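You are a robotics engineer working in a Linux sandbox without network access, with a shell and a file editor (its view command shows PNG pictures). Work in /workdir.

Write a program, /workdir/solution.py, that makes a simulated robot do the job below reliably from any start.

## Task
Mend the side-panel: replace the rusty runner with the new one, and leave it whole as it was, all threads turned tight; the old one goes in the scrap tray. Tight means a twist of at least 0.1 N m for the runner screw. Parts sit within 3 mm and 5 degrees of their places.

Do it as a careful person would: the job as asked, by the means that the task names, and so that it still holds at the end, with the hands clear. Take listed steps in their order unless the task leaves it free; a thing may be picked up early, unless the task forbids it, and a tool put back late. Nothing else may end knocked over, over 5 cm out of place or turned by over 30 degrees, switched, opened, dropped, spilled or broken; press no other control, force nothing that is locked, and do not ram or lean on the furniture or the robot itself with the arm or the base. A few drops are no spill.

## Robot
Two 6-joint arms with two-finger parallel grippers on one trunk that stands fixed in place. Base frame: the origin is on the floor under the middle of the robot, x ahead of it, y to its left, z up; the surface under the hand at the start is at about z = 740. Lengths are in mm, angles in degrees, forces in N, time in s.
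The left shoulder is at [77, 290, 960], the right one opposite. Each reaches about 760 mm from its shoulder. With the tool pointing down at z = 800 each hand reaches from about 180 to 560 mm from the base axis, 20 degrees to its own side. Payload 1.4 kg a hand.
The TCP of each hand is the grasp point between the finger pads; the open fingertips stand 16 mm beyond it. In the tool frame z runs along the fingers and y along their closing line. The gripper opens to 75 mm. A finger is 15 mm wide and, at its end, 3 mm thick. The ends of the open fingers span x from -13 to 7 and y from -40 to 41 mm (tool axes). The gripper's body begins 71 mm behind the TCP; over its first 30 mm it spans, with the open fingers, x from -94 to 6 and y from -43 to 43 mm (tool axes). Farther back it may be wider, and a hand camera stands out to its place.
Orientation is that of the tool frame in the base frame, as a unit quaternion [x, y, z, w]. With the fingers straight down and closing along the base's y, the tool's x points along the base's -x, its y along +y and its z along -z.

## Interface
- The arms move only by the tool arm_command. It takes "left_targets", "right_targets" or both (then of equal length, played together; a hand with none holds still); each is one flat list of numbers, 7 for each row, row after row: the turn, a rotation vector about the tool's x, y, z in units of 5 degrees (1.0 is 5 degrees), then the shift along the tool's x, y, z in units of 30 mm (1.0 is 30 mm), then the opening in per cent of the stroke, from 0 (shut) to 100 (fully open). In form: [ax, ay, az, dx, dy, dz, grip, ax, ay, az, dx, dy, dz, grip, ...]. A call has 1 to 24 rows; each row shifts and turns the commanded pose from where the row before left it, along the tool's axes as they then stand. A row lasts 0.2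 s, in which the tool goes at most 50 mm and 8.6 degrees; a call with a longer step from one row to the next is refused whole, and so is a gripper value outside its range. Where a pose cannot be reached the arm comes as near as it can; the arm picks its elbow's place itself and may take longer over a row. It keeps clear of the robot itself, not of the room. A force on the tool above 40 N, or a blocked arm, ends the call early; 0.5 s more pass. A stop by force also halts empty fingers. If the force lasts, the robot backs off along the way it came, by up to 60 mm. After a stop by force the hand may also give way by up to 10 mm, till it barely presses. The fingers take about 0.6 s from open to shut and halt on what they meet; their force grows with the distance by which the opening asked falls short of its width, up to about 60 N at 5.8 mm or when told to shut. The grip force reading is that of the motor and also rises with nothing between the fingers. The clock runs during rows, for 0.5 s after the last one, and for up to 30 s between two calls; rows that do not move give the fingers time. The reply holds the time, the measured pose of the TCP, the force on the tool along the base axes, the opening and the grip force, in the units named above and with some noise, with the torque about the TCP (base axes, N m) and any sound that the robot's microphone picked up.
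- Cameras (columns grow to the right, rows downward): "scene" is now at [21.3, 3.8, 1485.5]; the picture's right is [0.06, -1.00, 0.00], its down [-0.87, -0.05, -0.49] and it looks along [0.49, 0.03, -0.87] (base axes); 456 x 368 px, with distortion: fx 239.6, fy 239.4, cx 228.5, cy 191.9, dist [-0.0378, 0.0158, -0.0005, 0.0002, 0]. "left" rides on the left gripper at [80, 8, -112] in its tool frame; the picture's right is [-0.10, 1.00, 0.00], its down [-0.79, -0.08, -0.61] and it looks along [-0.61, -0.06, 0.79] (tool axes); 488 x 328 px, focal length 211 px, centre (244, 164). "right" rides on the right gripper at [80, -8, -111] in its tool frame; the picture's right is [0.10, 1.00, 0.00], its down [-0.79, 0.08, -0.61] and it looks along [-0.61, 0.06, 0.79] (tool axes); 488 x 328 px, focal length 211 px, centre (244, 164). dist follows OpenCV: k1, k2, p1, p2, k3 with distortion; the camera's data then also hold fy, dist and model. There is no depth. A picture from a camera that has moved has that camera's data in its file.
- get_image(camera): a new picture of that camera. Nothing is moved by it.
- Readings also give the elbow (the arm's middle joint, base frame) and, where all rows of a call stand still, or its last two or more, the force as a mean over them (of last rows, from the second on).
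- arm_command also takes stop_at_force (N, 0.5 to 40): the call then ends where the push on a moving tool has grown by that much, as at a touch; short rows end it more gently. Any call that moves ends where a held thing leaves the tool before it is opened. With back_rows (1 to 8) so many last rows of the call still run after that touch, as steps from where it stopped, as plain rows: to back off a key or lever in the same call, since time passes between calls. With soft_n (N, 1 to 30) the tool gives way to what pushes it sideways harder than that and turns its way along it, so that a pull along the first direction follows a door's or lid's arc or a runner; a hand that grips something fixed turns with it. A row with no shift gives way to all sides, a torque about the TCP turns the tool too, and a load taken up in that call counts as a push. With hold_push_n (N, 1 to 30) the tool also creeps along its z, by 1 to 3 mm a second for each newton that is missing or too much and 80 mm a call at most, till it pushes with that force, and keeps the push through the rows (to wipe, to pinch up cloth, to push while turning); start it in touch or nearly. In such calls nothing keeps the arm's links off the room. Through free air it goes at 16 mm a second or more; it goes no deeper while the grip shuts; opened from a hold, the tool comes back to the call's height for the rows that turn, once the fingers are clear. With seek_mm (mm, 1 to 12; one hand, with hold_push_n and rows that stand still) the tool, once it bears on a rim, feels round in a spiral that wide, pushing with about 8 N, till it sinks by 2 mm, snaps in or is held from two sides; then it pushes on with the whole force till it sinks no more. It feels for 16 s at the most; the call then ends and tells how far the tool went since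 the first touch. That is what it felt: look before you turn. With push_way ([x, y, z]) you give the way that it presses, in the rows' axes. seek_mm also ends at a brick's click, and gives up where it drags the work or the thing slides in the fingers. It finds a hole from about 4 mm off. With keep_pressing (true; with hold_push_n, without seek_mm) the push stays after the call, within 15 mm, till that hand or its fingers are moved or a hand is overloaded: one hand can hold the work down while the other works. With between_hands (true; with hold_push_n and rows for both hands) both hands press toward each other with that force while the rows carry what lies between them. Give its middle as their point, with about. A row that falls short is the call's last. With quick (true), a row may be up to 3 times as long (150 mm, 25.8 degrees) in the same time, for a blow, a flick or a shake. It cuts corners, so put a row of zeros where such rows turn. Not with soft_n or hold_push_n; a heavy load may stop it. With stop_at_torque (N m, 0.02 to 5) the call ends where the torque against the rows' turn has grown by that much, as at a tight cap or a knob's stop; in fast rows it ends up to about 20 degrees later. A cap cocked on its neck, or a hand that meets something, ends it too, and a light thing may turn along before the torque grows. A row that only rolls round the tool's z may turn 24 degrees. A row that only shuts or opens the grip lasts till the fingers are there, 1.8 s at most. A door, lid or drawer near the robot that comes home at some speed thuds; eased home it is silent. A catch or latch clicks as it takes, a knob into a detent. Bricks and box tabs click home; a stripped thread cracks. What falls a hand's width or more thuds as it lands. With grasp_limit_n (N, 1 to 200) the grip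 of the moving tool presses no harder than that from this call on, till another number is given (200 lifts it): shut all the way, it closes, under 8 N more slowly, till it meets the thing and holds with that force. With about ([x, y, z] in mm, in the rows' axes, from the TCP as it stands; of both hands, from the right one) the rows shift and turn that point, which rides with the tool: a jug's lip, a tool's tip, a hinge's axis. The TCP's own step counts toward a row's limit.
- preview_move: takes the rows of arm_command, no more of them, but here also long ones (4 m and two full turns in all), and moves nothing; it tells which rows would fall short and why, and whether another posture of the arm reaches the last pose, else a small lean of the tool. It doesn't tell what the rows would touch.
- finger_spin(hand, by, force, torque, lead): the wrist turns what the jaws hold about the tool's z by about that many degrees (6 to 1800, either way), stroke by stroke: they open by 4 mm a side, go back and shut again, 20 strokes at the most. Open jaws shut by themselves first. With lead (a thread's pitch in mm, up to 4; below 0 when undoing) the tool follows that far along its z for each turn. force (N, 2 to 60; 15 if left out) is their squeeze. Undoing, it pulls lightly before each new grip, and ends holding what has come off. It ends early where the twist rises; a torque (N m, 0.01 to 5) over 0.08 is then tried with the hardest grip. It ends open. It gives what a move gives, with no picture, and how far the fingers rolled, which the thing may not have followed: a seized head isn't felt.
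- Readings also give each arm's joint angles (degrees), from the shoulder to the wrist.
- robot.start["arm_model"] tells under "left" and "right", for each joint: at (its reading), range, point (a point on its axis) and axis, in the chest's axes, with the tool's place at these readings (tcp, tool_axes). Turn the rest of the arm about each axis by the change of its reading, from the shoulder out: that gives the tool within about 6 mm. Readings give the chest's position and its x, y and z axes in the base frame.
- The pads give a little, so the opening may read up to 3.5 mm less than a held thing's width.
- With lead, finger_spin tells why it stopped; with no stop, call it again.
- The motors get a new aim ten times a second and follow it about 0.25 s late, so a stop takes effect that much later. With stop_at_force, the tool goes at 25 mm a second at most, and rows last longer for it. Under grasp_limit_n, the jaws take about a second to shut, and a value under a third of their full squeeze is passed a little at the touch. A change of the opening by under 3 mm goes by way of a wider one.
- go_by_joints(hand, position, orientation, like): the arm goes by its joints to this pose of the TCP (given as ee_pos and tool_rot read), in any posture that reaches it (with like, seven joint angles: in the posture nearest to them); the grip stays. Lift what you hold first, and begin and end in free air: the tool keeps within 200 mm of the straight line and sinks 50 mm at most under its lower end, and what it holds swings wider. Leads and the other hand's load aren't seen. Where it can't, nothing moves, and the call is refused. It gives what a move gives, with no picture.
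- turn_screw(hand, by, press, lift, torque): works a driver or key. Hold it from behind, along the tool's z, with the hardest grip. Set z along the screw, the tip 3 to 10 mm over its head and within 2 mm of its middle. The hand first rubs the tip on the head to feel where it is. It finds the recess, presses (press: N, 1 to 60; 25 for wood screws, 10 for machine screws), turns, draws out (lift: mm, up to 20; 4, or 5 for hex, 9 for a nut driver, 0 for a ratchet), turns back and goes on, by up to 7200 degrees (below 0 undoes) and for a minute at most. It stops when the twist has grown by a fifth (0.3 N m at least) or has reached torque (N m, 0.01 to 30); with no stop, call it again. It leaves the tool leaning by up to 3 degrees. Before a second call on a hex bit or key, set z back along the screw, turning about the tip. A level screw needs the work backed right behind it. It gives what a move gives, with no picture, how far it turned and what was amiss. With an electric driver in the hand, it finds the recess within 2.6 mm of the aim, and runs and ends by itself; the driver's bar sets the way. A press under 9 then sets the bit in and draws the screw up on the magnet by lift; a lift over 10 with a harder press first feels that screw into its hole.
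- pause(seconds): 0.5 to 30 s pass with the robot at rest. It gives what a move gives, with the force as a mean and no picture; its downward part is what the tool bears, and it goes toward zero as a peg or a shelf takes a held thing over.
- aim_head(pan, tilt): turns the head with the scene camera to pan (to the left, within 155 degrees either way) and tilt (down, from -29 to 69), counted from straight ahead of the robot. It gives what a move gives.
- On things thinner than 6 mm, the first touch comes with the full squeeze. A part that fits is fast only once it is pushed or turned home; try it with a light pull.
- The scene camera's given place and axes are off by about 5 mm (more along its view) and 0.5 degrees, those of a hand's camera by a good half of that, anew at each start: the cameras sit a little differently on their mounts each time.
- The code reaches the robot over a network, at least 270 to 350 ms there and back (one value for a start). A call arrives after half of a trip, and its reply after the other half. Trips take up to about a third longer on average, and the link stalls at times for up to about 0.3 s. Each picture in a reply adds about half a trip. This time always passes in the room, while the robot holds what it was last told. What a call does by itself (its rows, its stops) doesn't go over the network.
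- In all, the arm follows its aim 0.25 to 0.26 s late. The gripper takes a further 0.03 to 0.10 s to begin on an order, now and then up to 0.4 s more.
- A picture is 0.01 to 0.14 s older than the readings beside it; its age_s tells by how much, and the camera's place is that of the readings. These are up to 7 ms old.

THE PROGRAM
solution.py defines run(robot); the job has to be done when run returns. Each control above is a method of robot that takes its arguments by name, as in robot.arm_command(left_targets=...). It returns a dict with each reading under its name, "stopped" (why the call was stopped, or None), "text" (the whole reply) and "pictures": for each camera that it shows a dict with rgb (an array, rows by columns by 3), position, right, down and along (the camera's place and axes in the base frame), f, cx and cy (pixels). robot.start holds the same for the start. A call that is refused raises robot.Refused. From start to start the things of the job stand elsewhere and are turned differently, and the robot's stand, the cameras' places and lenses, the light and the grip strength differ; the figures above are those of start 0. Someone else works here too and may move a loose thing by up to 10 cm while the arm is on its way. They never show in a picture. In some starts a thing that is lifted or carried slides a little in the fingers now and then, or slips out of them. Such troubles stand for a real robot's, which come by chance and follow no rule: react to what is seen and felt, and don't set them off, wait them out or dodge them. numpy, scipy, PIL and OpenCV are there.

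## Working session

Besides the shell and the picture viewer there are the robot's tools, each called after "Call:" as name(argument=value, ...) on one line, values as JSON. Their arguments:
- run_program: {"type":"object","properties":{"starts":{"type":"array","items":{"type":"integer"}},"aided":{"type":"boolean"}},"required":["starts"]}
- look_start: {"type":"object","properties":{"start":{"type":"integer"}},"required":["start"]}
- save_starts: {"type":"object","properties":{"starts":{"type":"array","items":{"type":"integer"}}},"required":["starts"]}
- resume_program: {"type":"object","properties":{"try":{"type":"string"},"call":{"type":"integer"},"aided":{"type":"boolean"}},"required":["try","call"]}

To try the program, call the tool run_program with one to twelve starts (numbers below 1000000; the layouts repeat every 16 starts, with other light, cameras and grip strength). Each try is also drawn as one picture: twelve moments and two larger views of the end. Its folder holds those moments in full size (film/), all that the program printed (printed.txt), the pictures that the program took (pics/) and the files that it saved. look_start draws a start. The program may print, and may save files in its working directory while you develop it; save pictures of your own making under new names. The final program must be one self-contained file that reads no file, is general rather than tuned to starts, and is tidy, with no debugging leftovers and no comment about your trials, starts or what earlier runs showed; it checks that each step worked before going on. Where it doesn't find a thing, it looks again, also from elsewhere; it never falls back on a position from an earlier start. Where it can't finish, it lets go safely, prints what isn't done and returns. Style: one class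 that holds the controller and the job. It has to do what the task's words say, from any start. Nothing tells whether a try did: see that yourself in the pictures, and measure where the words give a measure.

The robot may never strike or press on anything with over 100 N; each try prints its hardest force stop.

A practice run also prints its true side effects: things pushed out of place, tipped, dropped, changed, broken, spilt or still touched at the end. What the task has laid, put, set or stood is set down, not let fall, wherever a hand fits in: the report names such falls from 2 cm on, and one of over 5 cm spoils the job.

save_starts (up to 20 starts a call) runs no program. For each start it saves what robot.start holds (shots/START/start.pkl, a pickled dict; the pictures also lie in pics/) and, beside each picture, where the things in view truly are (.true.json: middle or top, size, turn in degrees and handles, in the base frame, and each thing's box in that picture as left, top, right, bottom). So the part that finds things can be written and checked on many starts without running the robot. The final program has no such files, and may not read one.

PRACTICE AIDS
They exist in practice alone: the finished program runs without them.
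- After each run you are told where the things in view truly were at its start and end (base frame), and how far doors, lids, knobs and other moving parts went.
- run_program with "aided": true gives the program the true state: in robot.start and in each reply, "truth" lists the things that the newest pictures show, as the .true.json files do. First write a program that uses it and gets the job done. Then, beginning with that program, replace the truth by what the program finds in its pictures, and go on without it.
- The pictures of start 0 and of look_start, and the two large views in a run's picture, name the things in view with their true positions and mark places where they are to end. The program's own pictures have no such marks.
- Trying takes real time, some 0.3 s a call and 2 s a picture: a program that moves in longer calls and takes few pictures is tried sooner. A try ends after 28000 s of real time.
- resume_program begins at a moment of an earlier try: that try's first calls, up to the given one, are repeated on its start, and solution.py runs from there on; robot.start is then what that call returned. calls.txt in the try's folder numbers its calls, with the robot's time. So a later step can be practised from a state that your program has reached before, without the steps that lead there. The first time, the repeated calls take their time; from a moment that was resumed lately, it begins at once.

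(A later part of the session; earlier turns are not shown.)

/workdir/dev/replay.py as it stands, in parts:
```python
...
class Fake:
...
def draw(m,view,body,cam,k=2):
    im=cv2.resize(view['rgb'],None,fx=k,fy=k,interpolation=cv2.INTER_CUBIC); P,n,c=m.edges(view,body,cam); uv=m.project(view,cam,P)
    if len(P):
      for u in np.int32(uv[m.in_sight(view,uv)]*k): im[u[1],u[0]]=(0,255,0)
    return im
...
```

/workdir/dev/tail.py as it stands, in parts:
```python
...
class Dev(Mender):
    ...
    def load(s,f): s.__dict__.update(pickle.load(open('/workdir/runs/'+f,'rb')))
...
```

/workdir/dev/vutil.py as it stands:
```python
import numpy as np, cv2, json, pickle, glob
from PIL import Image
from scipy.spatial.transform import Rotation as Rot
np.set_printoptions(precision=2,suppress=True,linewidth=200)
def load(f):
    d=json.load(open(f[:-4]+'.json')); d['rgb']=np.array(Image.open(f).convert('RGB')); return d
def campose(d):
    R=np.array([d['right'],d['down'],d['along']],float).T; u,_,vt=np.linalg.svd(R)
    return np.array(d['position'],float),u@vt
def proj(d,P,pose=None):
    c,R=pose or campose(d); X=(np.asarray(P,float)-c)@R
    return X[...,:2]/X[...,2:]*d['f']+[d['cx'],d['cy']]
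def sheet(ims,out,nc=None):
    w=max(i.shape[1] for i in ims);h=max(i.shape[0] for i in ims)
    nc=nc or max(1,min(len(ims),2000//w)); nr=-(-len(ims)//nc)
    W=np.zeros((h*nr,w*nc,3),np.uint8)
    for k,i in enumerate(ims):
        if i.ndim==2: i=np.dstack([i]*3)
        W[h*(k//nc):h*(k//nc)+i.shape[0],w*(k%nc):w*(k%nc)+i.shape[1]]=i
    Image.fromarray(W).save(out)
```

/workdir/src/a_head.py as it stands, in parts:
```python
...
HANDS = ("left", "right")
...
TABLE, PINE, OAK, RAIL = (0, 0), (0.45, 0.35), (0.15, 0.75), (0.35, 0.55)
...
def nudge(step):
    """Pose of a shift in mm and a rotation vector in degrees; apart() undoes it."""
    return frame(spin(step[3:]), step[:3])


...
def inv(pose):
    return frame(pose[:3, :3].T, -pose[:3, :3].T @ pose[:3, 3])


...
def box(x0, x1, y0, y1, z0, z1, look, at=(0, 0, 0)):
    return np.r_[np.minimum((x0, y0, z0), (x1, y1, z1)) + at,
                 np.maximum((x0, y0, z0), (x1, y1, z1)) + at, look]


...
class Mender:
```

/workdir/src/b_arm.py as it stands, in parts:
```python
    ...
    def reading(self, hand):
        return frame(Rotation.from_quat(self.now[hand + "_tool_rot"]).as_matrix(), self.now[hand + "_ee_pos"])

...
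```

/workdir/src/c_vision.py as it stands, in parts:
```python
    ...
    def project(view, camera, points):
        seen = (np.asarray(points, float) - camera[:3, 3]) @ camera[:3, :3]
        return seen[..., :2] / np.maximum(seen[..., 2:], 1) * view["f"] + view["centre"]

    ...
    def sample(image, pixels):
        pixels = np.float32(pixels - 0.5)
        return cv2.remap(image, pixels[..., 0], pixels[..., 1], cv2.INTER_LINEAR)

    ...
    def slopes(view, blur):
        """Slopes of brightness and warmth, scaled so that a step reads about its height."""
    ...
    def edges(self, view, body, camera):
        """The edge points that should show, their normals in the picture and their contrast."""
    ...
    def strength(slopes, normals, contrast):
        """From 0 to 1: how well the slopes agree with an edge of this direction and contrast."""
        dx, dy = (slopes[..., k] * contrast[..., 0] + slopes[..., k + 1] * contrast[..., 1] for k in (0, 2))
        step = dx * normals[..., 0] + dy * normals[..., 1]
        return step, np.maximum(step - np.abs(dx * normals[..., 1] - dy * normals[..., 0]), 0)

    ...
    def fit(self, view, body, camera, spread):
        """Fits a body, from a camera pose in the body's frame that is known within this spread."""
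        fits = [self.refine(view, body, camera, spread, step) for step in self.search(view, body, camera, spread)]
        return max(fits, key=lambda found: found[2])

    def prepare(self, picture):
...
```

View /workdir/view/a.png

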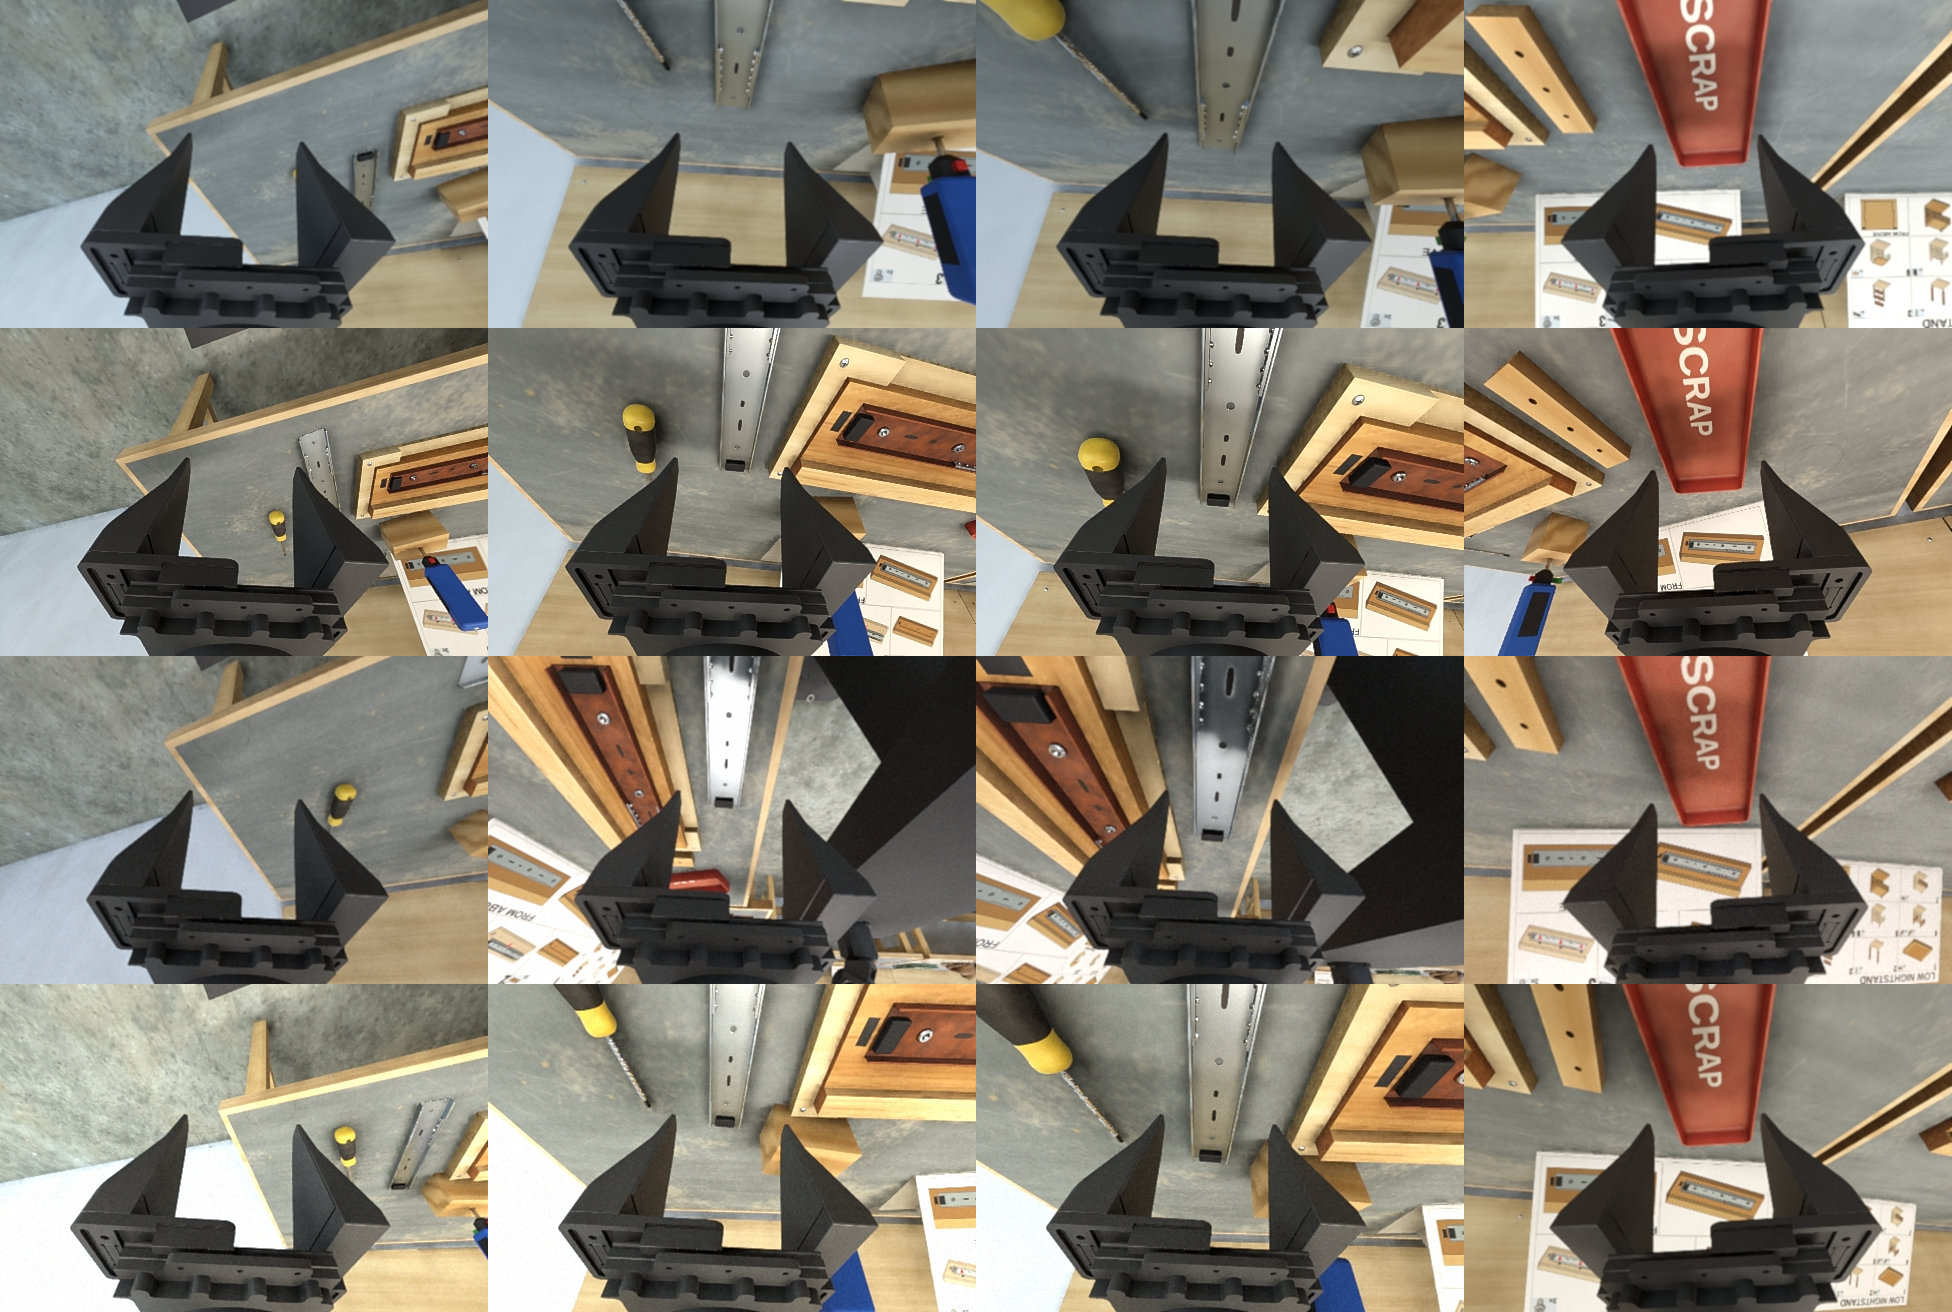

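```bash
cd /workdir; cat dev/e8.py; cat runs/010_start0/out.txt | head -50; python3 - <<'E'
import pickle,json,numpy as np
np.set_printoptions(precision=1,suppress=True,linewidth=200)
s=pickle.load(open('shots/0/start.pkl','rb'))
for h in('left','right'): print(s['arm_model'][h]['range'])
for k in range(16):
    T={t['name']:t for t in json.load(open(f'shots/{k}/pics/000_scene.true.json'))['things'] if 'centre' in t}
    p=np.array(T['oak side-panel']['centre'][:2])
    print(k,p,*[(n[:6],np.array(T[n]['centre'][:2])-p,T[n]['yaw']) for n in('runner','tool block','cross screwdriver','scrap tray') if n in T])
E
```

```text
def job(m):
    setup(m); m.loud=True; h='right'; TIP=np.array([2,0,16.])
    m.send('left',[(frame(pointing(0,20),[300,330,930]),75)])
    S=np.array([-25,-85,FLOOR]); az0=28
    for dz,da,ln in((110,0,15),(50,-60,15),(40,60,15),(30,0,25),(25,0,12)):
        m.follow(h,[m.placed(pointing(az0+da,ln),TIP,S+[0,0,dz])],19); m.look(h)
    m.say(m.state,np.sqrt(np.diag(m.spread))); m.keep()
    R=pointing(az0,12); rng=np.random.default_rng(0)
    def P(d,R=R): return m.placed(R,TIP,T+d)
    for name in 'ABCDE':
        E=[]
        for i in range(8):
            T=S+[0,0,25]+np.r_[rng.normal(0,1.5,2),0]
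            if name=='A': path=[P([0,0,z]) for z in(15,30,30,20,10,0)]
            if name=='B': path=[P([0,0,z]) for z in(15,30,30,25,20,16,12,9,6,4,2,0)]
            side=np.array([-np.sin(np.radians(az0)),np.cos(np.radians(az0)),0]); rad=np.array([side[1],-side[0],0]); up=np.array([0,0,1.])
            if name=='C': path=[P(up*15),P(up*30+side*20),P(up*30+side*20),P(up*20+side*8),P(up*10),P(up*0)]
            if name=='D':
                q0=m.angles_for(h,P(up*0),m.joints(h))[0]; dq=np.array([2,-3,-3,3,3,3.])
                path=[m.tool_at(h,q0+k*dq,m.state) for k in(.5,1,1,.66,.33,0)]
            if name=='E':
                q0=m.angles_for(h,P(up*0),m.joints(h))[0]; dq=np.array([2,-3,-3,3,3,3.])
                path=[m.tool_at(h,q0+k*dq,m.state) for k in(.5,1,1,1,0)]
            m.follow(h,path); E.append(np.r_[carry(m.tool(h),TIP)-T,m.joints(h)-m.angles_for(h,P([0,0,0]),m.joints(h))[0]])
        E=np.array(E); m.say(name,'mean',E.mean(0),'sd',E[1:].std(0))
        m.look(h)
#3 t=5 look r 784/1158 w0 True [-2.7 -2.5 -1.9]
#5 t=9 look r 380/572 w0 True [-2.7  0.  -0.7]
#7 t=14 look r 240/440 w0 True [ 1.9 -2.8 -0. ]
#9 t=18 look r 662/1052 w0 True [-0.  -1.7  0.3]
#11 t=20 look r 645/957 w0 True [ 0.1 -0.6 -0.2]
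#11 t=20 [441.31 -20.74  -0.09   0.13  -0.22   0.7    0.25   2.08  -0.97  -0.37  -0.     0.01   0.01   0.01  -0.02  -0.01  11.08   2.32  -1.23  -0.13   0.86  -0.1    0.26   0.19   0.29   0.06  -0.02  -0.01
  -0.03   0.15   0.57  -5.39  -0.04  -0.99  -0.07   0.01   0.01   0.01   0.11   0.02 -18.19  -1.01   7.1   -0.06  -0.98   0.07   0.4   -0.05  -2.6    0.24  -0.11  -0.13] [5.23 4.51 0.99 0.44 0.82 0.99 0.91 1.42 0.84 1.13 0.12 0.12 0.15 0.22 0.25 0.3  7.63 5.61 5.59 0.65 1.15 0.91 2.44 2.45 2.46 0.4  0.3  0.3  0.5  0.49 0.62 0.69 0.59 0.61 0.08 0.08 0.12 0.14 0.14
 0.15 6.4  5.02 3.42 0.54 0.69 0.55 0.82 1.64 1.36 0.18 0.23 0.25]
#19 t=38 A mean [ 3.6   1.72  7.13 -0.08 -0.73 -0.49  0.3  -0.16 -0.05] sd [0.32 0.43 0.37 0.06 0.08 0.1  0.08 0.04 0.08]
#20 t=38 look r 663/989 w0 True [-0.1  0.6  0.2]
#28 t=66 B mean [ 3.17  3.24  6.69  0.09 -0.57 -0.66  0.37 -0.21  0.07] sd [0.26 0.74 0.48 0.11 0.08 0.11 0.1  0.06 0.1 ]
#29 t=66 look r 660/993 w0 True [ 0.2 -0.6 -0.2]
#37 t=84 C mean [ 3.27  5.66  6.71  0.42 -0.38 -1.    0.45  0.03  0.6 ] sd [0.46 0.39 0.51 0.05 0.08 0.16 0.14 0.05 0.05]
#38 t=84 look r 654/999 w0 True [-0.9  1.2 -0.1]
#46 t=102 D mean [ 3.4   4.26  6.17  0.39 -0.36 -0.9   0.42  0.35  0.53] sd [0.3  0.3  0.67 0.05 0.18 0.24 0.24 0.1  0.13]
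#47 t=102 look r 658/999 w0 True [-0.  -0.   0.2]
#55 t=118 E mean [ 4.7   4.7   7.95  0.34 -0.63 -0.85  0.22  0.26  0.4 ] sd [0.48 0.67 1.19 0.1  0.26 0.22 0.15 0.08 0.14]
#56 t=118 look r 657/989 w0 True [-1.2 -0.1 -1.9]
[[-148.0, 173.0], [-88.0, 118.0], [0.0, 0.0], [2.0, 175.0], [-88.0, 88.0], [2.0, 178.0], [-118.0, 118.0]]
[[-148.0, 173.0], [-88.0, 118.0], [0.0, 0.0], [2.0, 175.0], [-88.0, 88.0], [2.0, 178.0], [-118.0, 118.0]]
0 [440. -20.] ('runner', array([  10., -238.]), 176.0) ('tool b', array([150.,  -1.]), -111.0) ('cross ', array([ -46., -382.]), -34.0) ('scrap ', array([ -7., 356.]), 6.0)
1 [440. -20.] ('runner', array([  35., -257.]), -4.0) ('tool b', array([ 135., -127.]), -84.0) ('cross ', array([ -16., -372.]), 5.0) ('scrap ', array([-11., 326.]), -7.0)
2 [490. -20.] ('runner', array([ 118., -226.]), -180.0) ('tool b', array([180.,  -4.]), -70.0) ('cross ', array([  83., -329.]), 16.0) ('scrap ', array([-17., 374.]), 6.0)
3 [440. -20.] ('runner', array([ -15., -217.]), 0.0) ('tool b', array([184., -95.]), -76.0) ('cross ', array([  18., -361.]), -2.0) ('scrap ', array([  1., 350.]), -7.0)
4 [440.  30.] ('runner', array([  39., -232.]), -17.0) ('tool b', array([166., -36.]), -75.0) ('cross ', array([  71., -353.]), -6.0) ('scrap ', array([-27., 382.]), 26.0)
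5 [490. -70.] ('runner', array([ -25., -239.]), 7.0) ('tool b', array([ 158., -115.]), -110.0) ('cross ', array([ -79., -363.]), 6.0) ('scrap ', array([ 22., 358.]), 13.0)
6 [490. -70.] ('runner', array([ -28., -236.]), 7.0) ('tool b', array([167., -48.]), -76.0) ('cross ', array([ 119., -348.]), -2.0) ('scrap ', array([ 30., 353.]), -22.0)
7 [440.  80.] ('runner', array([  54., -229.]), -5.0) ('tool b', array([146., -86.]), -108.0) ('cross ', array([ -68., -342.]), 2.0) ('scrap ', array([ -1., 376.]), 8.0)
8 [440.  30.] ('runner', array([-137.,  -67.]), 87.0) ('tool b', array([224., -62.]), -128.0) ('cross ', array([  85., -366.]), -17.0) ('scrap ', array([ 11., 379.]), 19.0)
9 [440. -20.] ('runner', array([  27., -232.]), -159.0) ('tool b', array([151., -42.]), -55.0) ('cross ', array([  44., -343.]), 6.0) ('scrap ', array([-34., 312.]), 4.0)
10 [540.  80.] ('runner', array([  -3., -251.]), -4.0) ('tool b', array([ 125., -146.]), -100.0) ('cross ', array([  -9., -373.]), 7.0) ('scrap ', array([-21., 335.]), 23.0)
11 [490. -70.] ('runner', array([ -29., -232.]), -12.0) ('cross ', array([  59., -373.]), 2.0) ('scrap ', array([ 56., 319.]), -20.0)
12 [440. -20.] ('runner', array([  32., -218.]), 3.0) ('tool b', array([153., -78.]), -121.0) ('scrap ', array([ -9., 356.]), -15.0)
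13 [540. -70.] ('runner', array([  71., -260.]), -4.0) ('scrap ', array([-18., 350.]), 7.0)
14 [490. -70.] ('runner', array([ 121., -246.]), 169.0) ('tool b', array([171.,   7.]), -71.0) ('cross ', array([  23., -375.]), 0.0) ('scrap ', array([ 20., 347.]), 1.0)
15 [ 440. -120.] ('runner', array([  11., -217.]), -10.0) ('tool b', array([198.,  19.]), -58.0) ('cross ', array([ -47., -344.]), 9.0) ('scrap ', array([-16., 327.]), -4.0)
```

```bash
cd /workdir; cat > dev/v3.py <<'E'
import sys; sys.path.insert(0,'/workdir/dev')
from replay import *
ims=[]
for k in (0,1,2,3):
    s=pickle.load(open(f'/workdir/shots/{k}/start.pkl','rb')); m=Mender(Fake(s))
    for h in HANDS[k%2:k%2+1]:
        v=m.prepare(s['pictures'][h]); cam=inv(m.reading(h))@v['given']; print(cam[:3,3],v['f'],v['centre'])
        im=cv2.resize(v['rgb'][115:215,135:355],None,fx=4.5,fy=4.5,interpolation=cv2.INTER_CUBIC)
        for sd in(-1,1):
            for p,c in(((7,37.5,16),(0,255,0)),((7,40.5,16),(0,255,0)),((-5,37.5,16),(255,0,0)),((7,37.5,0),(0,255,255)),((7,37.5,-16),(0,255,255))):
                u=(m.project(v,cam,np.array(p)*[1,sd,1])-[135,115])*4.5; cv2.circle(im,tuple(np.int32(u)),2,c,-1)
        ims.append(im)
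sheet(ims,'/workdir/view/a.png',2)
E
python3 dev/v3.py
```

```text
[  79.68    8.26 -112.69] 211.3 [244. 164.]
[  80.     -9.11 -110.98] 211.3 [244. 164.]
[  80.61    8.13 -112.47] 211.3 [244. 164.]
[  79.03   -7.7  -110.77] 211.3 [244. 164.]
```

View /workdir/view/a.png

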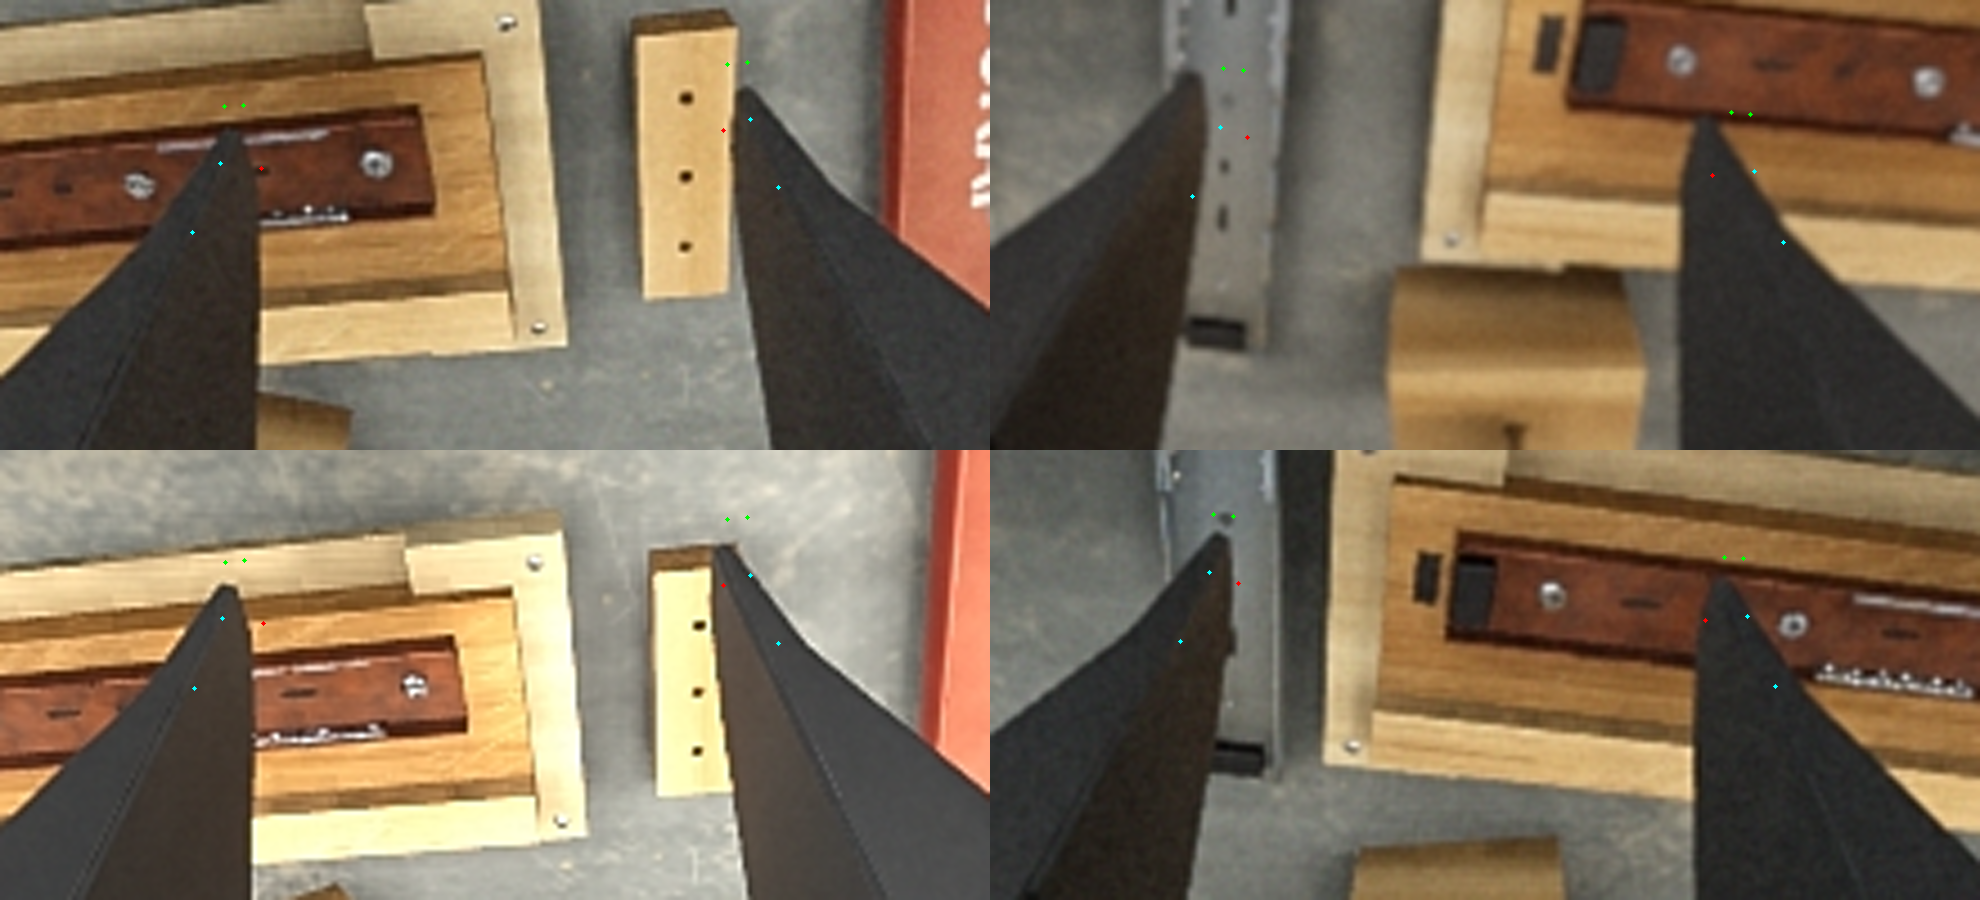

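```bash
cd /workdir; cat > dev/fing.py <<'E'
import sys; sys.path.insert(0,'/workdir/dev')
from replay import *
from scipy.optimize import least_squares
S=[pickle.load(open(f,'rb')) for f in sorted(glob.glob('/workdir/shots/*/start.pkl'))]+[pickle.load(open(f,'rb'))[0][1] for f in sorted(glob.glob('/workdir/runs/015*/log.pkl'))]
def segs(p): return [((3,p[0],15),(4,p[1],-10)),((4,p[2],-15),(5,p[3],-35)),((p[4],0,10),(p[5],0,-14))]
def body(p,gap=75):
    rows=[]
    for side in(-1,1):
        for k,(a,b) in enumerate(segs(p)):
            a,b=[(np.array(q)+[0,gap/2,0])*[1,side,1] for q in(a,b)]
            for t in np.linspace(0,1,12): rows.append([*(a+t*(b-a)),*(b-a)/np.linalg.norm(b-a),side*(1 if k<2 else -1)*SG,0])
    rows=np.array(rows); return dict(boxes=np.array([box(0,1,0,1,900,901,TABLE)]),points=rows[:,:3],along=rows[:,3:6],contrast=rows[:,6:],ground=TABLE)
p=np.array([2.5,4,5,14,-9,-28.]); D=[]
for s in S:
    m=Mender(Fake(s))
    for h in HANDS: v=m.prepare(s['pictures'][h]); D.append((m,v,inv(m.reading(h))@v['given']))
sp=np.diag(np.array([3,3,3,.3,.3,.3])**2)
for SG in(1,-1): print(SG,[round(m.fit(v,body(p),c,sp)[2]) for m,v,c in D[:8]])
SG=int(sys.argv[1])
for it in range(4):
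    B=body(p); obs=[]; G=[]
    for m,v,c in D:
        st,_,g,n=m.fit(v,B,c,sp); G.append(g); cam=nudge(st)@c; P,N,C=m.edges(v,B,cam); uv=m.project(v,cam,P); o=np.arange(-4,4.1,.25)
        r,f=m.strength(m.sample(m.slopes(v,.7),uv[:,None]+o[:,None]*N[:,None]),N[:,None],C[:,None]); k=r.argmax(1)
        obs.append((uv+o[k,None]*N,N,np.minimum(f[np.arange(len(k)),k],.3)/.3,st))
    def res(x):
        P=body(x[:6])['points']; out=[]
        for i,((m,v,c),(uv,N,w,_)) in enumerate(zip(D,obs)):
            st=x[6+6*i:12+6*i]; out+= [w*((m.project(v,nudge(st)@c,P)-uv)*N).sum(1)/.5, st/np.sqrt(np.diag(sp))]
        return np.concatenate(out)
    r=least_squares(res,np.r_[p,np.concatenate([o[3] for o in obs])],loss='soft_l1',max_nfev=12); p=r.x[:6]; st=r.x[6:].reshape(-1,6)
    print(p,'mean',st.mean(0),'sd',st.std(0),'good',np.round(np.percentile(G,[0,10,50,100])),np.median(abs(r.fun)))
sheet([draw(m,v,body(p),nudge(s)@c,3)[340:660,400:1060] for (m,v,c),s in list(zip(D,st))[:9]],'/workdir/view/a.png',3)
print(st[:2])
E
timeout 500 python3 dev/fing.py 1
```

```text
1 [37, 42, 36, 41, 38, 43, 39, 43]
-1 [8, 9, 14, 7, 11, 8, 8, 4]
[  2.24   5.73   8.    14.78 -11.7  -30.16] mean [-2.93 -0.22 -0.14  0.02 -0.   -0.04] sd [2.68 1.65 2.91 0.18 0.18 0.09] good [29. 36. 40. 44.] 0.3126493099236247
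[  2.26   5.94   7.1   14.35 -12.43 -29.75] mean [-3.19 -0.21 -0.11  0.02  0.   -0.02] sd [2.68 1.66 2.93 0.21 0.2  0.09] good [47. 48. 52. 58.] 0.2845407702704701
[  2.28   5.97   7.09  14.36 -12.35 -29.78] mean [-3.15 -0.22 -0.17  0.02  0.   -0.02] sd [2.69 1.66 2.95 0.21 0.19 0.09] good [52. 54. 58. 64.] 0.2782292203845536
[  2.29   5.99   7.12  14.37 -12.32 -29.76] mean [-3.14 -0.22 -0.17  0.02 -0.   -0.02] sd [2.69 1.66 2.95 0.21 0.19 0.09] good [52. 54. 57. 64.] 0.28166945855755166
[[-2.57 -0.06  2.42 -0.09 -0.14  0.07]
 [-1.02 -0.97 -5.43  0.29 -0.21 -0.1 ]]
```

```bash
cd /workdir; sed -i 's/def segs(p): return .*/def segs(p): return [((6,p[0],14),(7,p[1],-10)),((7,p[2],-15),(8,p[3],-35)),((p[4],0,10),(p[5],0,-14))]/; s/p=np.array(\[2.5,4,5,14,-9,-28.\])/p=np.array([2.3,6,7.1,14.4,-9.2,-26.7])/; s/for it in range(4)/for it in range(2)/' dev/fing.py; timeout 500 python3 dev/fing.py 1
```

```text
1 [57, 61, 57, 58, 58, 57, 58, 63]
-1 [6, 10, 13, 7, 9, 12, 8, 6]
[  2.25   5.79   6.84  14.1   -9.67 -27.08] mean [-0.41 -0.22 -0.06  0.02  0.   -0.02] sd [2.68 1.66 2.94 0.23 0.2  0.09] good [53. 55. 58. 64.] 0.2945038300639341
[  2.26   5.78   6.85  14.06  -9.72 -27.04] mean [-0.41 -0.21 -0.07  0.03  0.   -0.02] sd [2.68 1.66 2.96 0.22 0.2  0.1 ] good [53. 55. 58. 64.] 0.28918064133159826
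[[ 0.19 -0.06  2.5  -0.11 -0.1   0.09]
 [ 1.75 -0.96 -5.37  0.33 -0.24 -0.1 ]]
```

View /workdir/view/a.png

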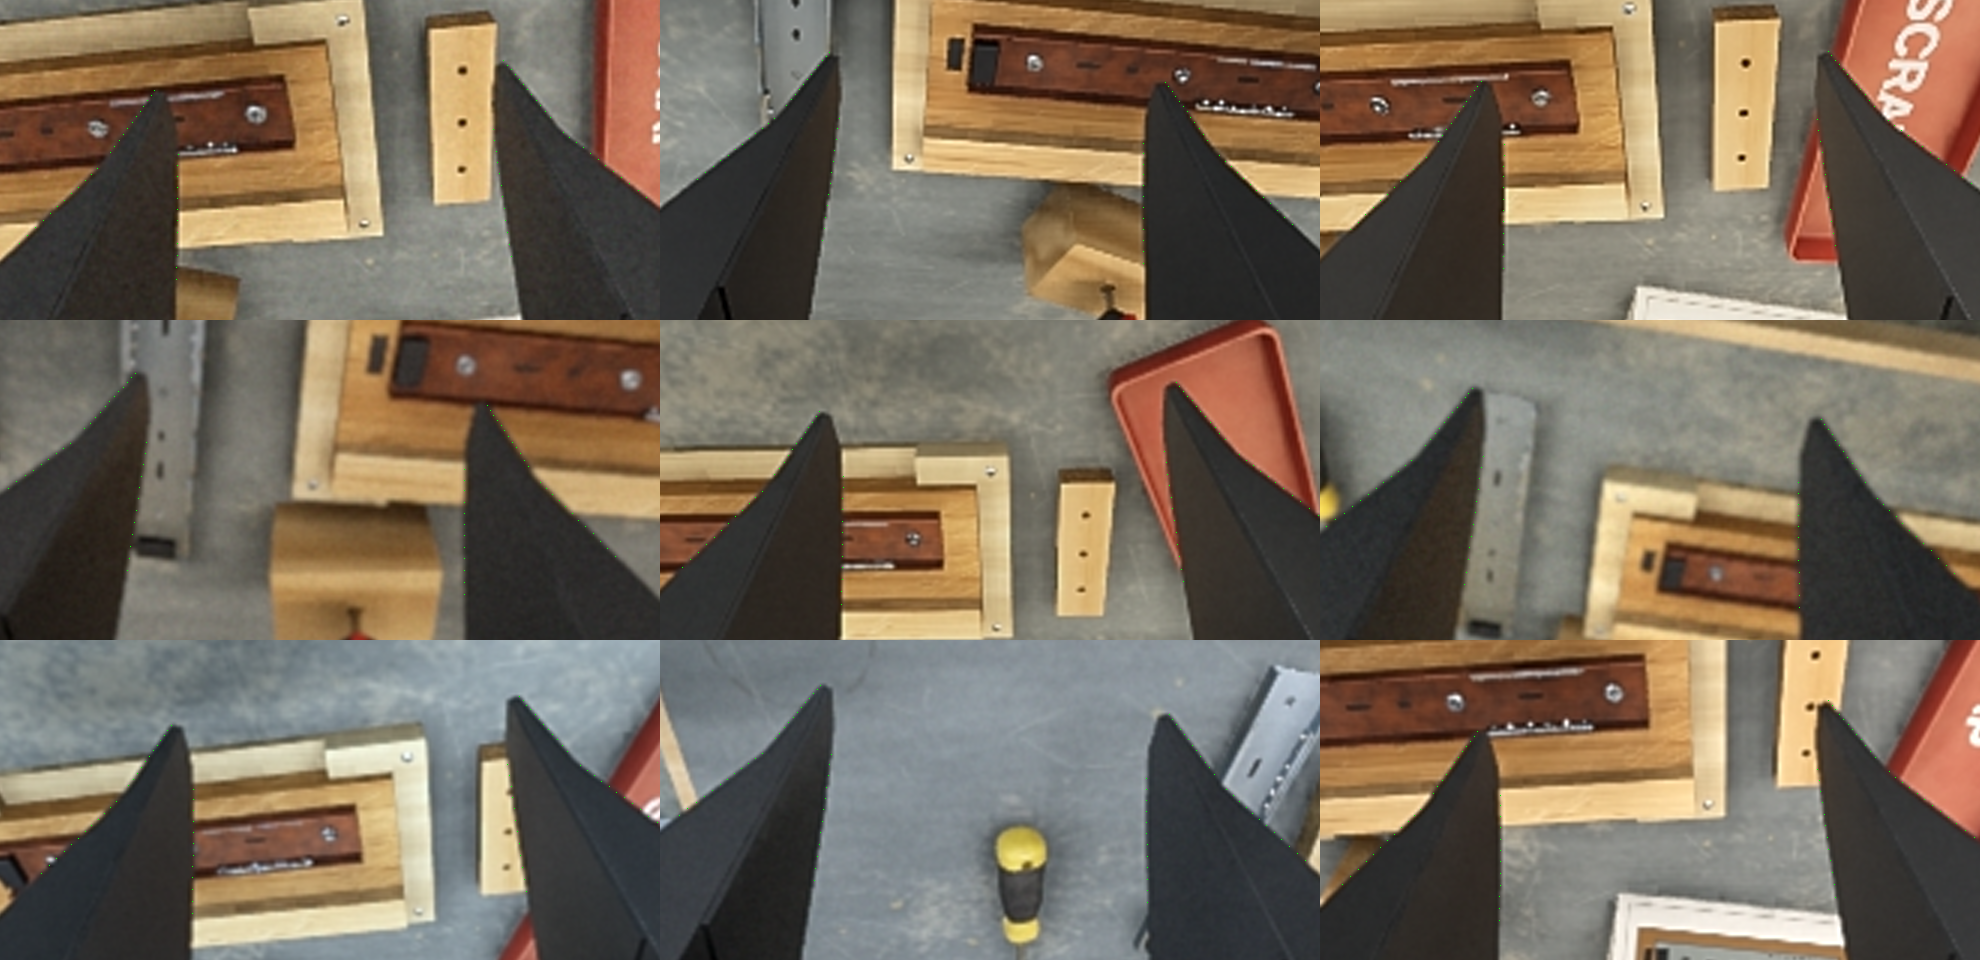

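```bash
cd /workdir; cut -c1-150 runs/012_start0/out.txt; cut -c1-170 runs/013_start0/out.txt;  cut -c1-170 runs/014_start0/out.txt; tail -5 runs/012_start0/calls.txt | cut -c1-200
```

```text
#69 t=138 [-1.86  1.93  3.53] [ 1.12 -1.16  0.  ] 9.4 [-0.3 -0.8  1.3] [([415.0, -105.0, 768.0], 48.0, 0, [760.0, 775.0])] 
#70 t=145 [-1.35  0.77  3.8 ] [ 1.93 -1.62  0.  ] 9.4 [-2.7 -0.9  1.5] [([415.0, -105.0, 768.0], -141.0, 0, [761.0, 776.0])] 
#71 t=151 [-1.03  0.41  3.77] [ 2.55 -1.87  0.  ] 9.5 [-1.4 -0.5  1.8] [([415.0, -105.0, 769.0], 29.0, 0, [761.0, 776.0])] 
#72 t=156 [-1.23  0.52  3.47] [ 3.29 -2.18  0.  ] 9.4 [-0.6  0.   1.6] [([415.0, -105.0, 769.0], -163.0, 0, [762.0, 777.0])] 
#74 t=162 [-1.04  0.53  3.6 ] [ 3.91 -2.5   0.  ] 9.4 [-2.  -1.9  1.2] [([415.0, -105.0, 770.0], 6.0, 0, [762.0, 777.0])] 
#75 t=169 [-0.4  -0.19  3.54] [ 4.14 -2.39  0.  ] 9.5 [-1.4 -0.5  0.4] [([415.0, -105.0, 770.0], 176.0, 0, [763.0, 778.0])] 
#76 t=174 [-0.4   0.02  3.54] [ 4.38 -2.4   0.  ] 9.5 [-2.8 -1.4  1.4] [([415.0, -105.0, 771.0], -16.0, 0, [763.0, 778.0])] 
#77 t=180 [-0.42  0.13  3.61] [ 4.64 -2.48  0.  ] 9.4 [-1.5  0.1  1.4] [([415.0, -105.0, 771.0], 152.0, 0, [764.0, 779.0])] 
#79 t=186 [-0.32 -0.34  3.4 ] [ 4.83 -2.27  0.  ] 9.4 [-2.  -0.6  0.5] [([415.0, -105.0, 771.0], -72.0, 0, [764.0, 779.0])] 
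#80 t=192 [-0.48 -0.12  3.35] [ 5.12 -2.2   0.  ] 9.4 [-3.4 -0.6  0.9] [([415.0, -105.0, 771.0], -71.0, 0, [764.0, 779.0])] 
#81 t=197 [-0.46  0.09  3.48] [ 5.39 -2.25  0.  ] 9.4 [-1.7  0.1  0.9] [([415.0, -105.0, 771.0], -71.0, 0, [764.0, 779.0])] 
#82 t=202 [ 0.3  -1.1   3.69] [ 5.21 -1.59  0.  ] 9.4 [-2.9 -0.1  0.7] [([415.0, -105.0, 771.0], -70.0, 0, [764.0, 779.0])] 
#84 t=206 [-0.52  0.03  3.52] [ 5.52 -1.61  0.  ] 9.4 [-2.5 -0.9  0.6] [([415.0, -105.0, 771.0], -71.0, 0, [764.0, 779.0])] 
#85 t=213 [-1.09  0.15  3.45] [ 6.17 -1.69  0.  ] 9.5 [-1.9  0.   1.4] [([415.0, -105.0, 771.0], -88.0, 0, [764.0, 779.0])] 
#86 t=218 [-1.02  0.36  3.43] [ 6.78 -1.91  0.  ] 9.4 [-2.6 -0.4  1.7] [([415.0, -105.0, 771.0], 40.0, 0, [764.0, 779.0])] 
#87 t=222 [-0.06 -0.75  3.33] [ 6.82 -1.46  0.  ] 9.4 [-2.9 -0.5  1.7] [([415.0, -105.0, 771.0], 41.0, 0, [764.0, 779.0])] 
#89 t=227 [-0.63  0.17  3.67] [ 7.2  -1.56  0.  ] 9.4 [-2.5 -0.6  2.3] [([415.0, -105.0, 771.0], 41.0, 0, [764.0, 779.0])] 
#90 t=229 turn [-25.95 -84.73  32.57] 13.9 9.5 [0.9 1.9 3.1] [-0.12  0.13 -0.15] [([415.0, -105.0, 771.0], 41.0, 0, [764.0, 779.0])] []
#91 t=231 turn [-26.98 -84.73  32.48] 27.9 9.4 [0.1 0.3 3.2] [ 0.01 -0.01 -0.33] [([415.0, -105.0, 771.0], 41.0, 0, [764.0, 779.0])] []
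#92 t=232 turn [-26.69 -84.65  32.5 ] 43.1 9.5 [0.  0.6 4. ] [-0.03  0.05 -0.16] [([415.0, -105.0, 771.0], 41.0, 0, [764.0, 779.0])] []
#93 t=233 turn [-25.07 -85.27  32.16] 57.6 9.5 [-0.7  0.7  3.1] [ 0.05 -0.06 -0.27] [([415.0, -105.0, 771.0], 41.0, 0, [764.0, 779.0])] []
#94 t=234 turn [-24.09 -84.27  31.96] 73.4 9.4 [1.7 1.4 3.7] [-0.04  0.09 -0.22] [([415.0, -105.0, 771.0], 41.0, 0, [764.0, 779.0])] []
#95 t=236 turn [-24.61 -84.93  32.38] 87.5 9.4 [0.9 2.5 2.8] [ 0.02 -0.03 -0.35] [([415.0, -105.0, 771.0], 41.0, 0, [764.0, 779.0])] []
#96 t=236 tip in tool [ 4.94  0.66 23.75]
#97 t=238 lift [-23.82 -85.02  32.07] 0.5 9.4 [ 0.4  1.2 -0.8] [-0.04 -0.01  0.06] [([415.0, -105.0, 771.0], 41.0, 0, [764.0, 779.0])] []
#98 t=239 lift [-24.31 -85.12  32.87] 0.2 9.4 [ 0.8  0.6 -0.9] [ 0.04 -0.04 -0.01] [([415.0, -105.0, 772.0], 41.0, 0, [765.0, 780.0])] []
#99 t=240 lift [-25.   -85.82  36.71] 0.2 9.4 [-0.1 -0.6 -1. ] [ 0.01 -0.02  0.  ] [([414.0, -106.0, 776.0], 41.0, 0, [769.0, 784.0])] []
#100 t=241 lift [-28.6  -87.72  39.73] 0.2 9.4 [ 0.   0.2 -0.6] [ 0.03 -0.01  0.01] [([410.0, -108.0, 779.0], 41.0, 1, [772.0, 787.0])] []
#101 t=242 lift [-27.9  -87.79  48.2 ] 0.2 9.4 [-1.5 -0.2 -0.6] [ 0.   -0.02 -0.03] [([411.0, -108.0, 787.0], 41.0, 1, [780.0, 795.0])] []
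#102 t=244 lift [-28.51 -87.83  57.78] 0.2 9.4 [ 0.3 -0.1 -1.7] [ 0.02 -0.03  0.01] [([410.0, -108.0, 797.0], 41.0, 1, [789.0, 805.0])] []
#105 t=246 mid [-23.36  26.27  80.25] 22.8 9.4 [-3.1 -1.6 -0.4] [-0.01 -0.02  0.  ] [([415.0, 6.0, 819.0], 64.0, 7, [811.0, 827.0])] []
#105 t=246 (array([53.37, 70.99, 42.37, 37.82, 86.89, -2.56]), np.float64(0.000282409802172189))
#107 t=249 stand [-32.83 223.54  86.4 ] 25.1 9.4 [-1.1 -2.1  0.6] [-0.01  0.01  0.02] [([405.0, 202.0, 825.0], 69.0, 22, [815.0, 834.0])] []
#105 t=246 hover [ 0.83 -3.5  -1.01] [3.18 2.08 6.51]
#107 t=250 hover [ 1.29 -2.97  0.58] [ 4.46 -0.9   7.08]
#109 t=253 (0, 0) [ 2.21 -0.74  0.45] [-2.  -0.7  8. ] 9.4 [([418.0, -106.0, 776.0], 41.0, 0, [769.0, 784.0])]
#111 t=256 (1, 0) [ 3.25 -0.07  0.46] [ 0.  -1.4  8.9] 9.4 [([419.0, -106.0, 776.0], 41.0, 0, [769.0, 784.0])]
#113 t=260 (0, 1) [1.63 1.47 0.39] [-1.3 -1.5  8. ] 9.4 [([417.0, -104.0, 776.0], 42.0, 0, [769.0, 784.0])]
#115 t=263 (-1, 0) [-0.08  0.29 -4.83] [-0.3 -0.4  3. ] 9.4 [([415.0, -105.0, 771.0], 42.0, 0, [764.0, 779.0])]
#117 t=266 (0, -1) [1.   0.72 0.31] [ 0.4 -0.7  6.9] 9.4 [([416.0, -105.0, 776.0], 42.0, 1, [769.0, 784.0])]
#119 t=270 (2, 0) [2.97 1.82 0.34] [-0.9 -0.7  7.8] 9.4 [([418.0, -103.0, 776.0], 42.0, 1, [769.0, 784.0])]
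#121 t=273 (0, 2) [1.85 1.5  0.43] [-1.4 -1.1  7.3] 9.4 [([417.0, -104.0, 776.0], 42.0, 1, [769.0, 784.0])]
#122 t=276 STOPPED stopped in row 6 (right hand): the force on the tool passed its limit at 40 N (the readings are from after the stop); the commanded pose is now the mea
#123 t=276 (-2, 0) [-0.56  0.01 -4.61] [-0.4 -0.5  3.2] 9.4 [([415.0, -105.0, 772.0], 42.0, 0, [764.0, 779.0])]
#125 t=280 (0, -2) [1.04 1.15 0.33] [-1.3 -1.2  7.8] 9.4 [([416.0, -104.0, 776.0], 42.0, 1, [769.0, 784.0])]
#127 t=283 (3, 0) [3.17 2.36 0.22] [-1.4 -0.3  7.8] 9.4 [([418.0, -103.0, 776.0], 42.0, 0, [769.0, 784.0])]
#129 t=286 (0, 3) [0.5  6.22 0.29] [-1.3 -1.9  6.5] 9.4 [([416.0, -99.0, 776.0], 42.0, 1, [769.0, 784.0])]
#131 t=289 (0, 0) [-0.27  5.53  0.06] [-1.1 -0.6  6.6] 9.4 [([415.0, -100.0, 776.0], 42.0, 1, [769.0, 784.0])]
#133 t=293 (0.7, 0.7) [-0.37  5.46  0.16] [-1.6 -1.1  8.1] 9.4 [([415.0, -100.0, 776.0], 42.0, 0, [769.0, 784.0])]
#134 t=296 STOPPED stopped in row 6 (right hand): the force on the tool passed its limit at 40 N (the readings are from after the stop); the commanded pose is now the mea
#135 t=296 (-0.7, -0.7) [-1.61  4.26  0.13] [-0.3 -0.5  1. ] 9.4 [([414.0, -101.0, 776.0], 42.0, 0, [769.0, 784.0])]
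86 217.6 s arm_command
87 222.5 s arm_command
88 227.4 s arm_command
89 227.7 s get_image
90 229.1 s get_image
```

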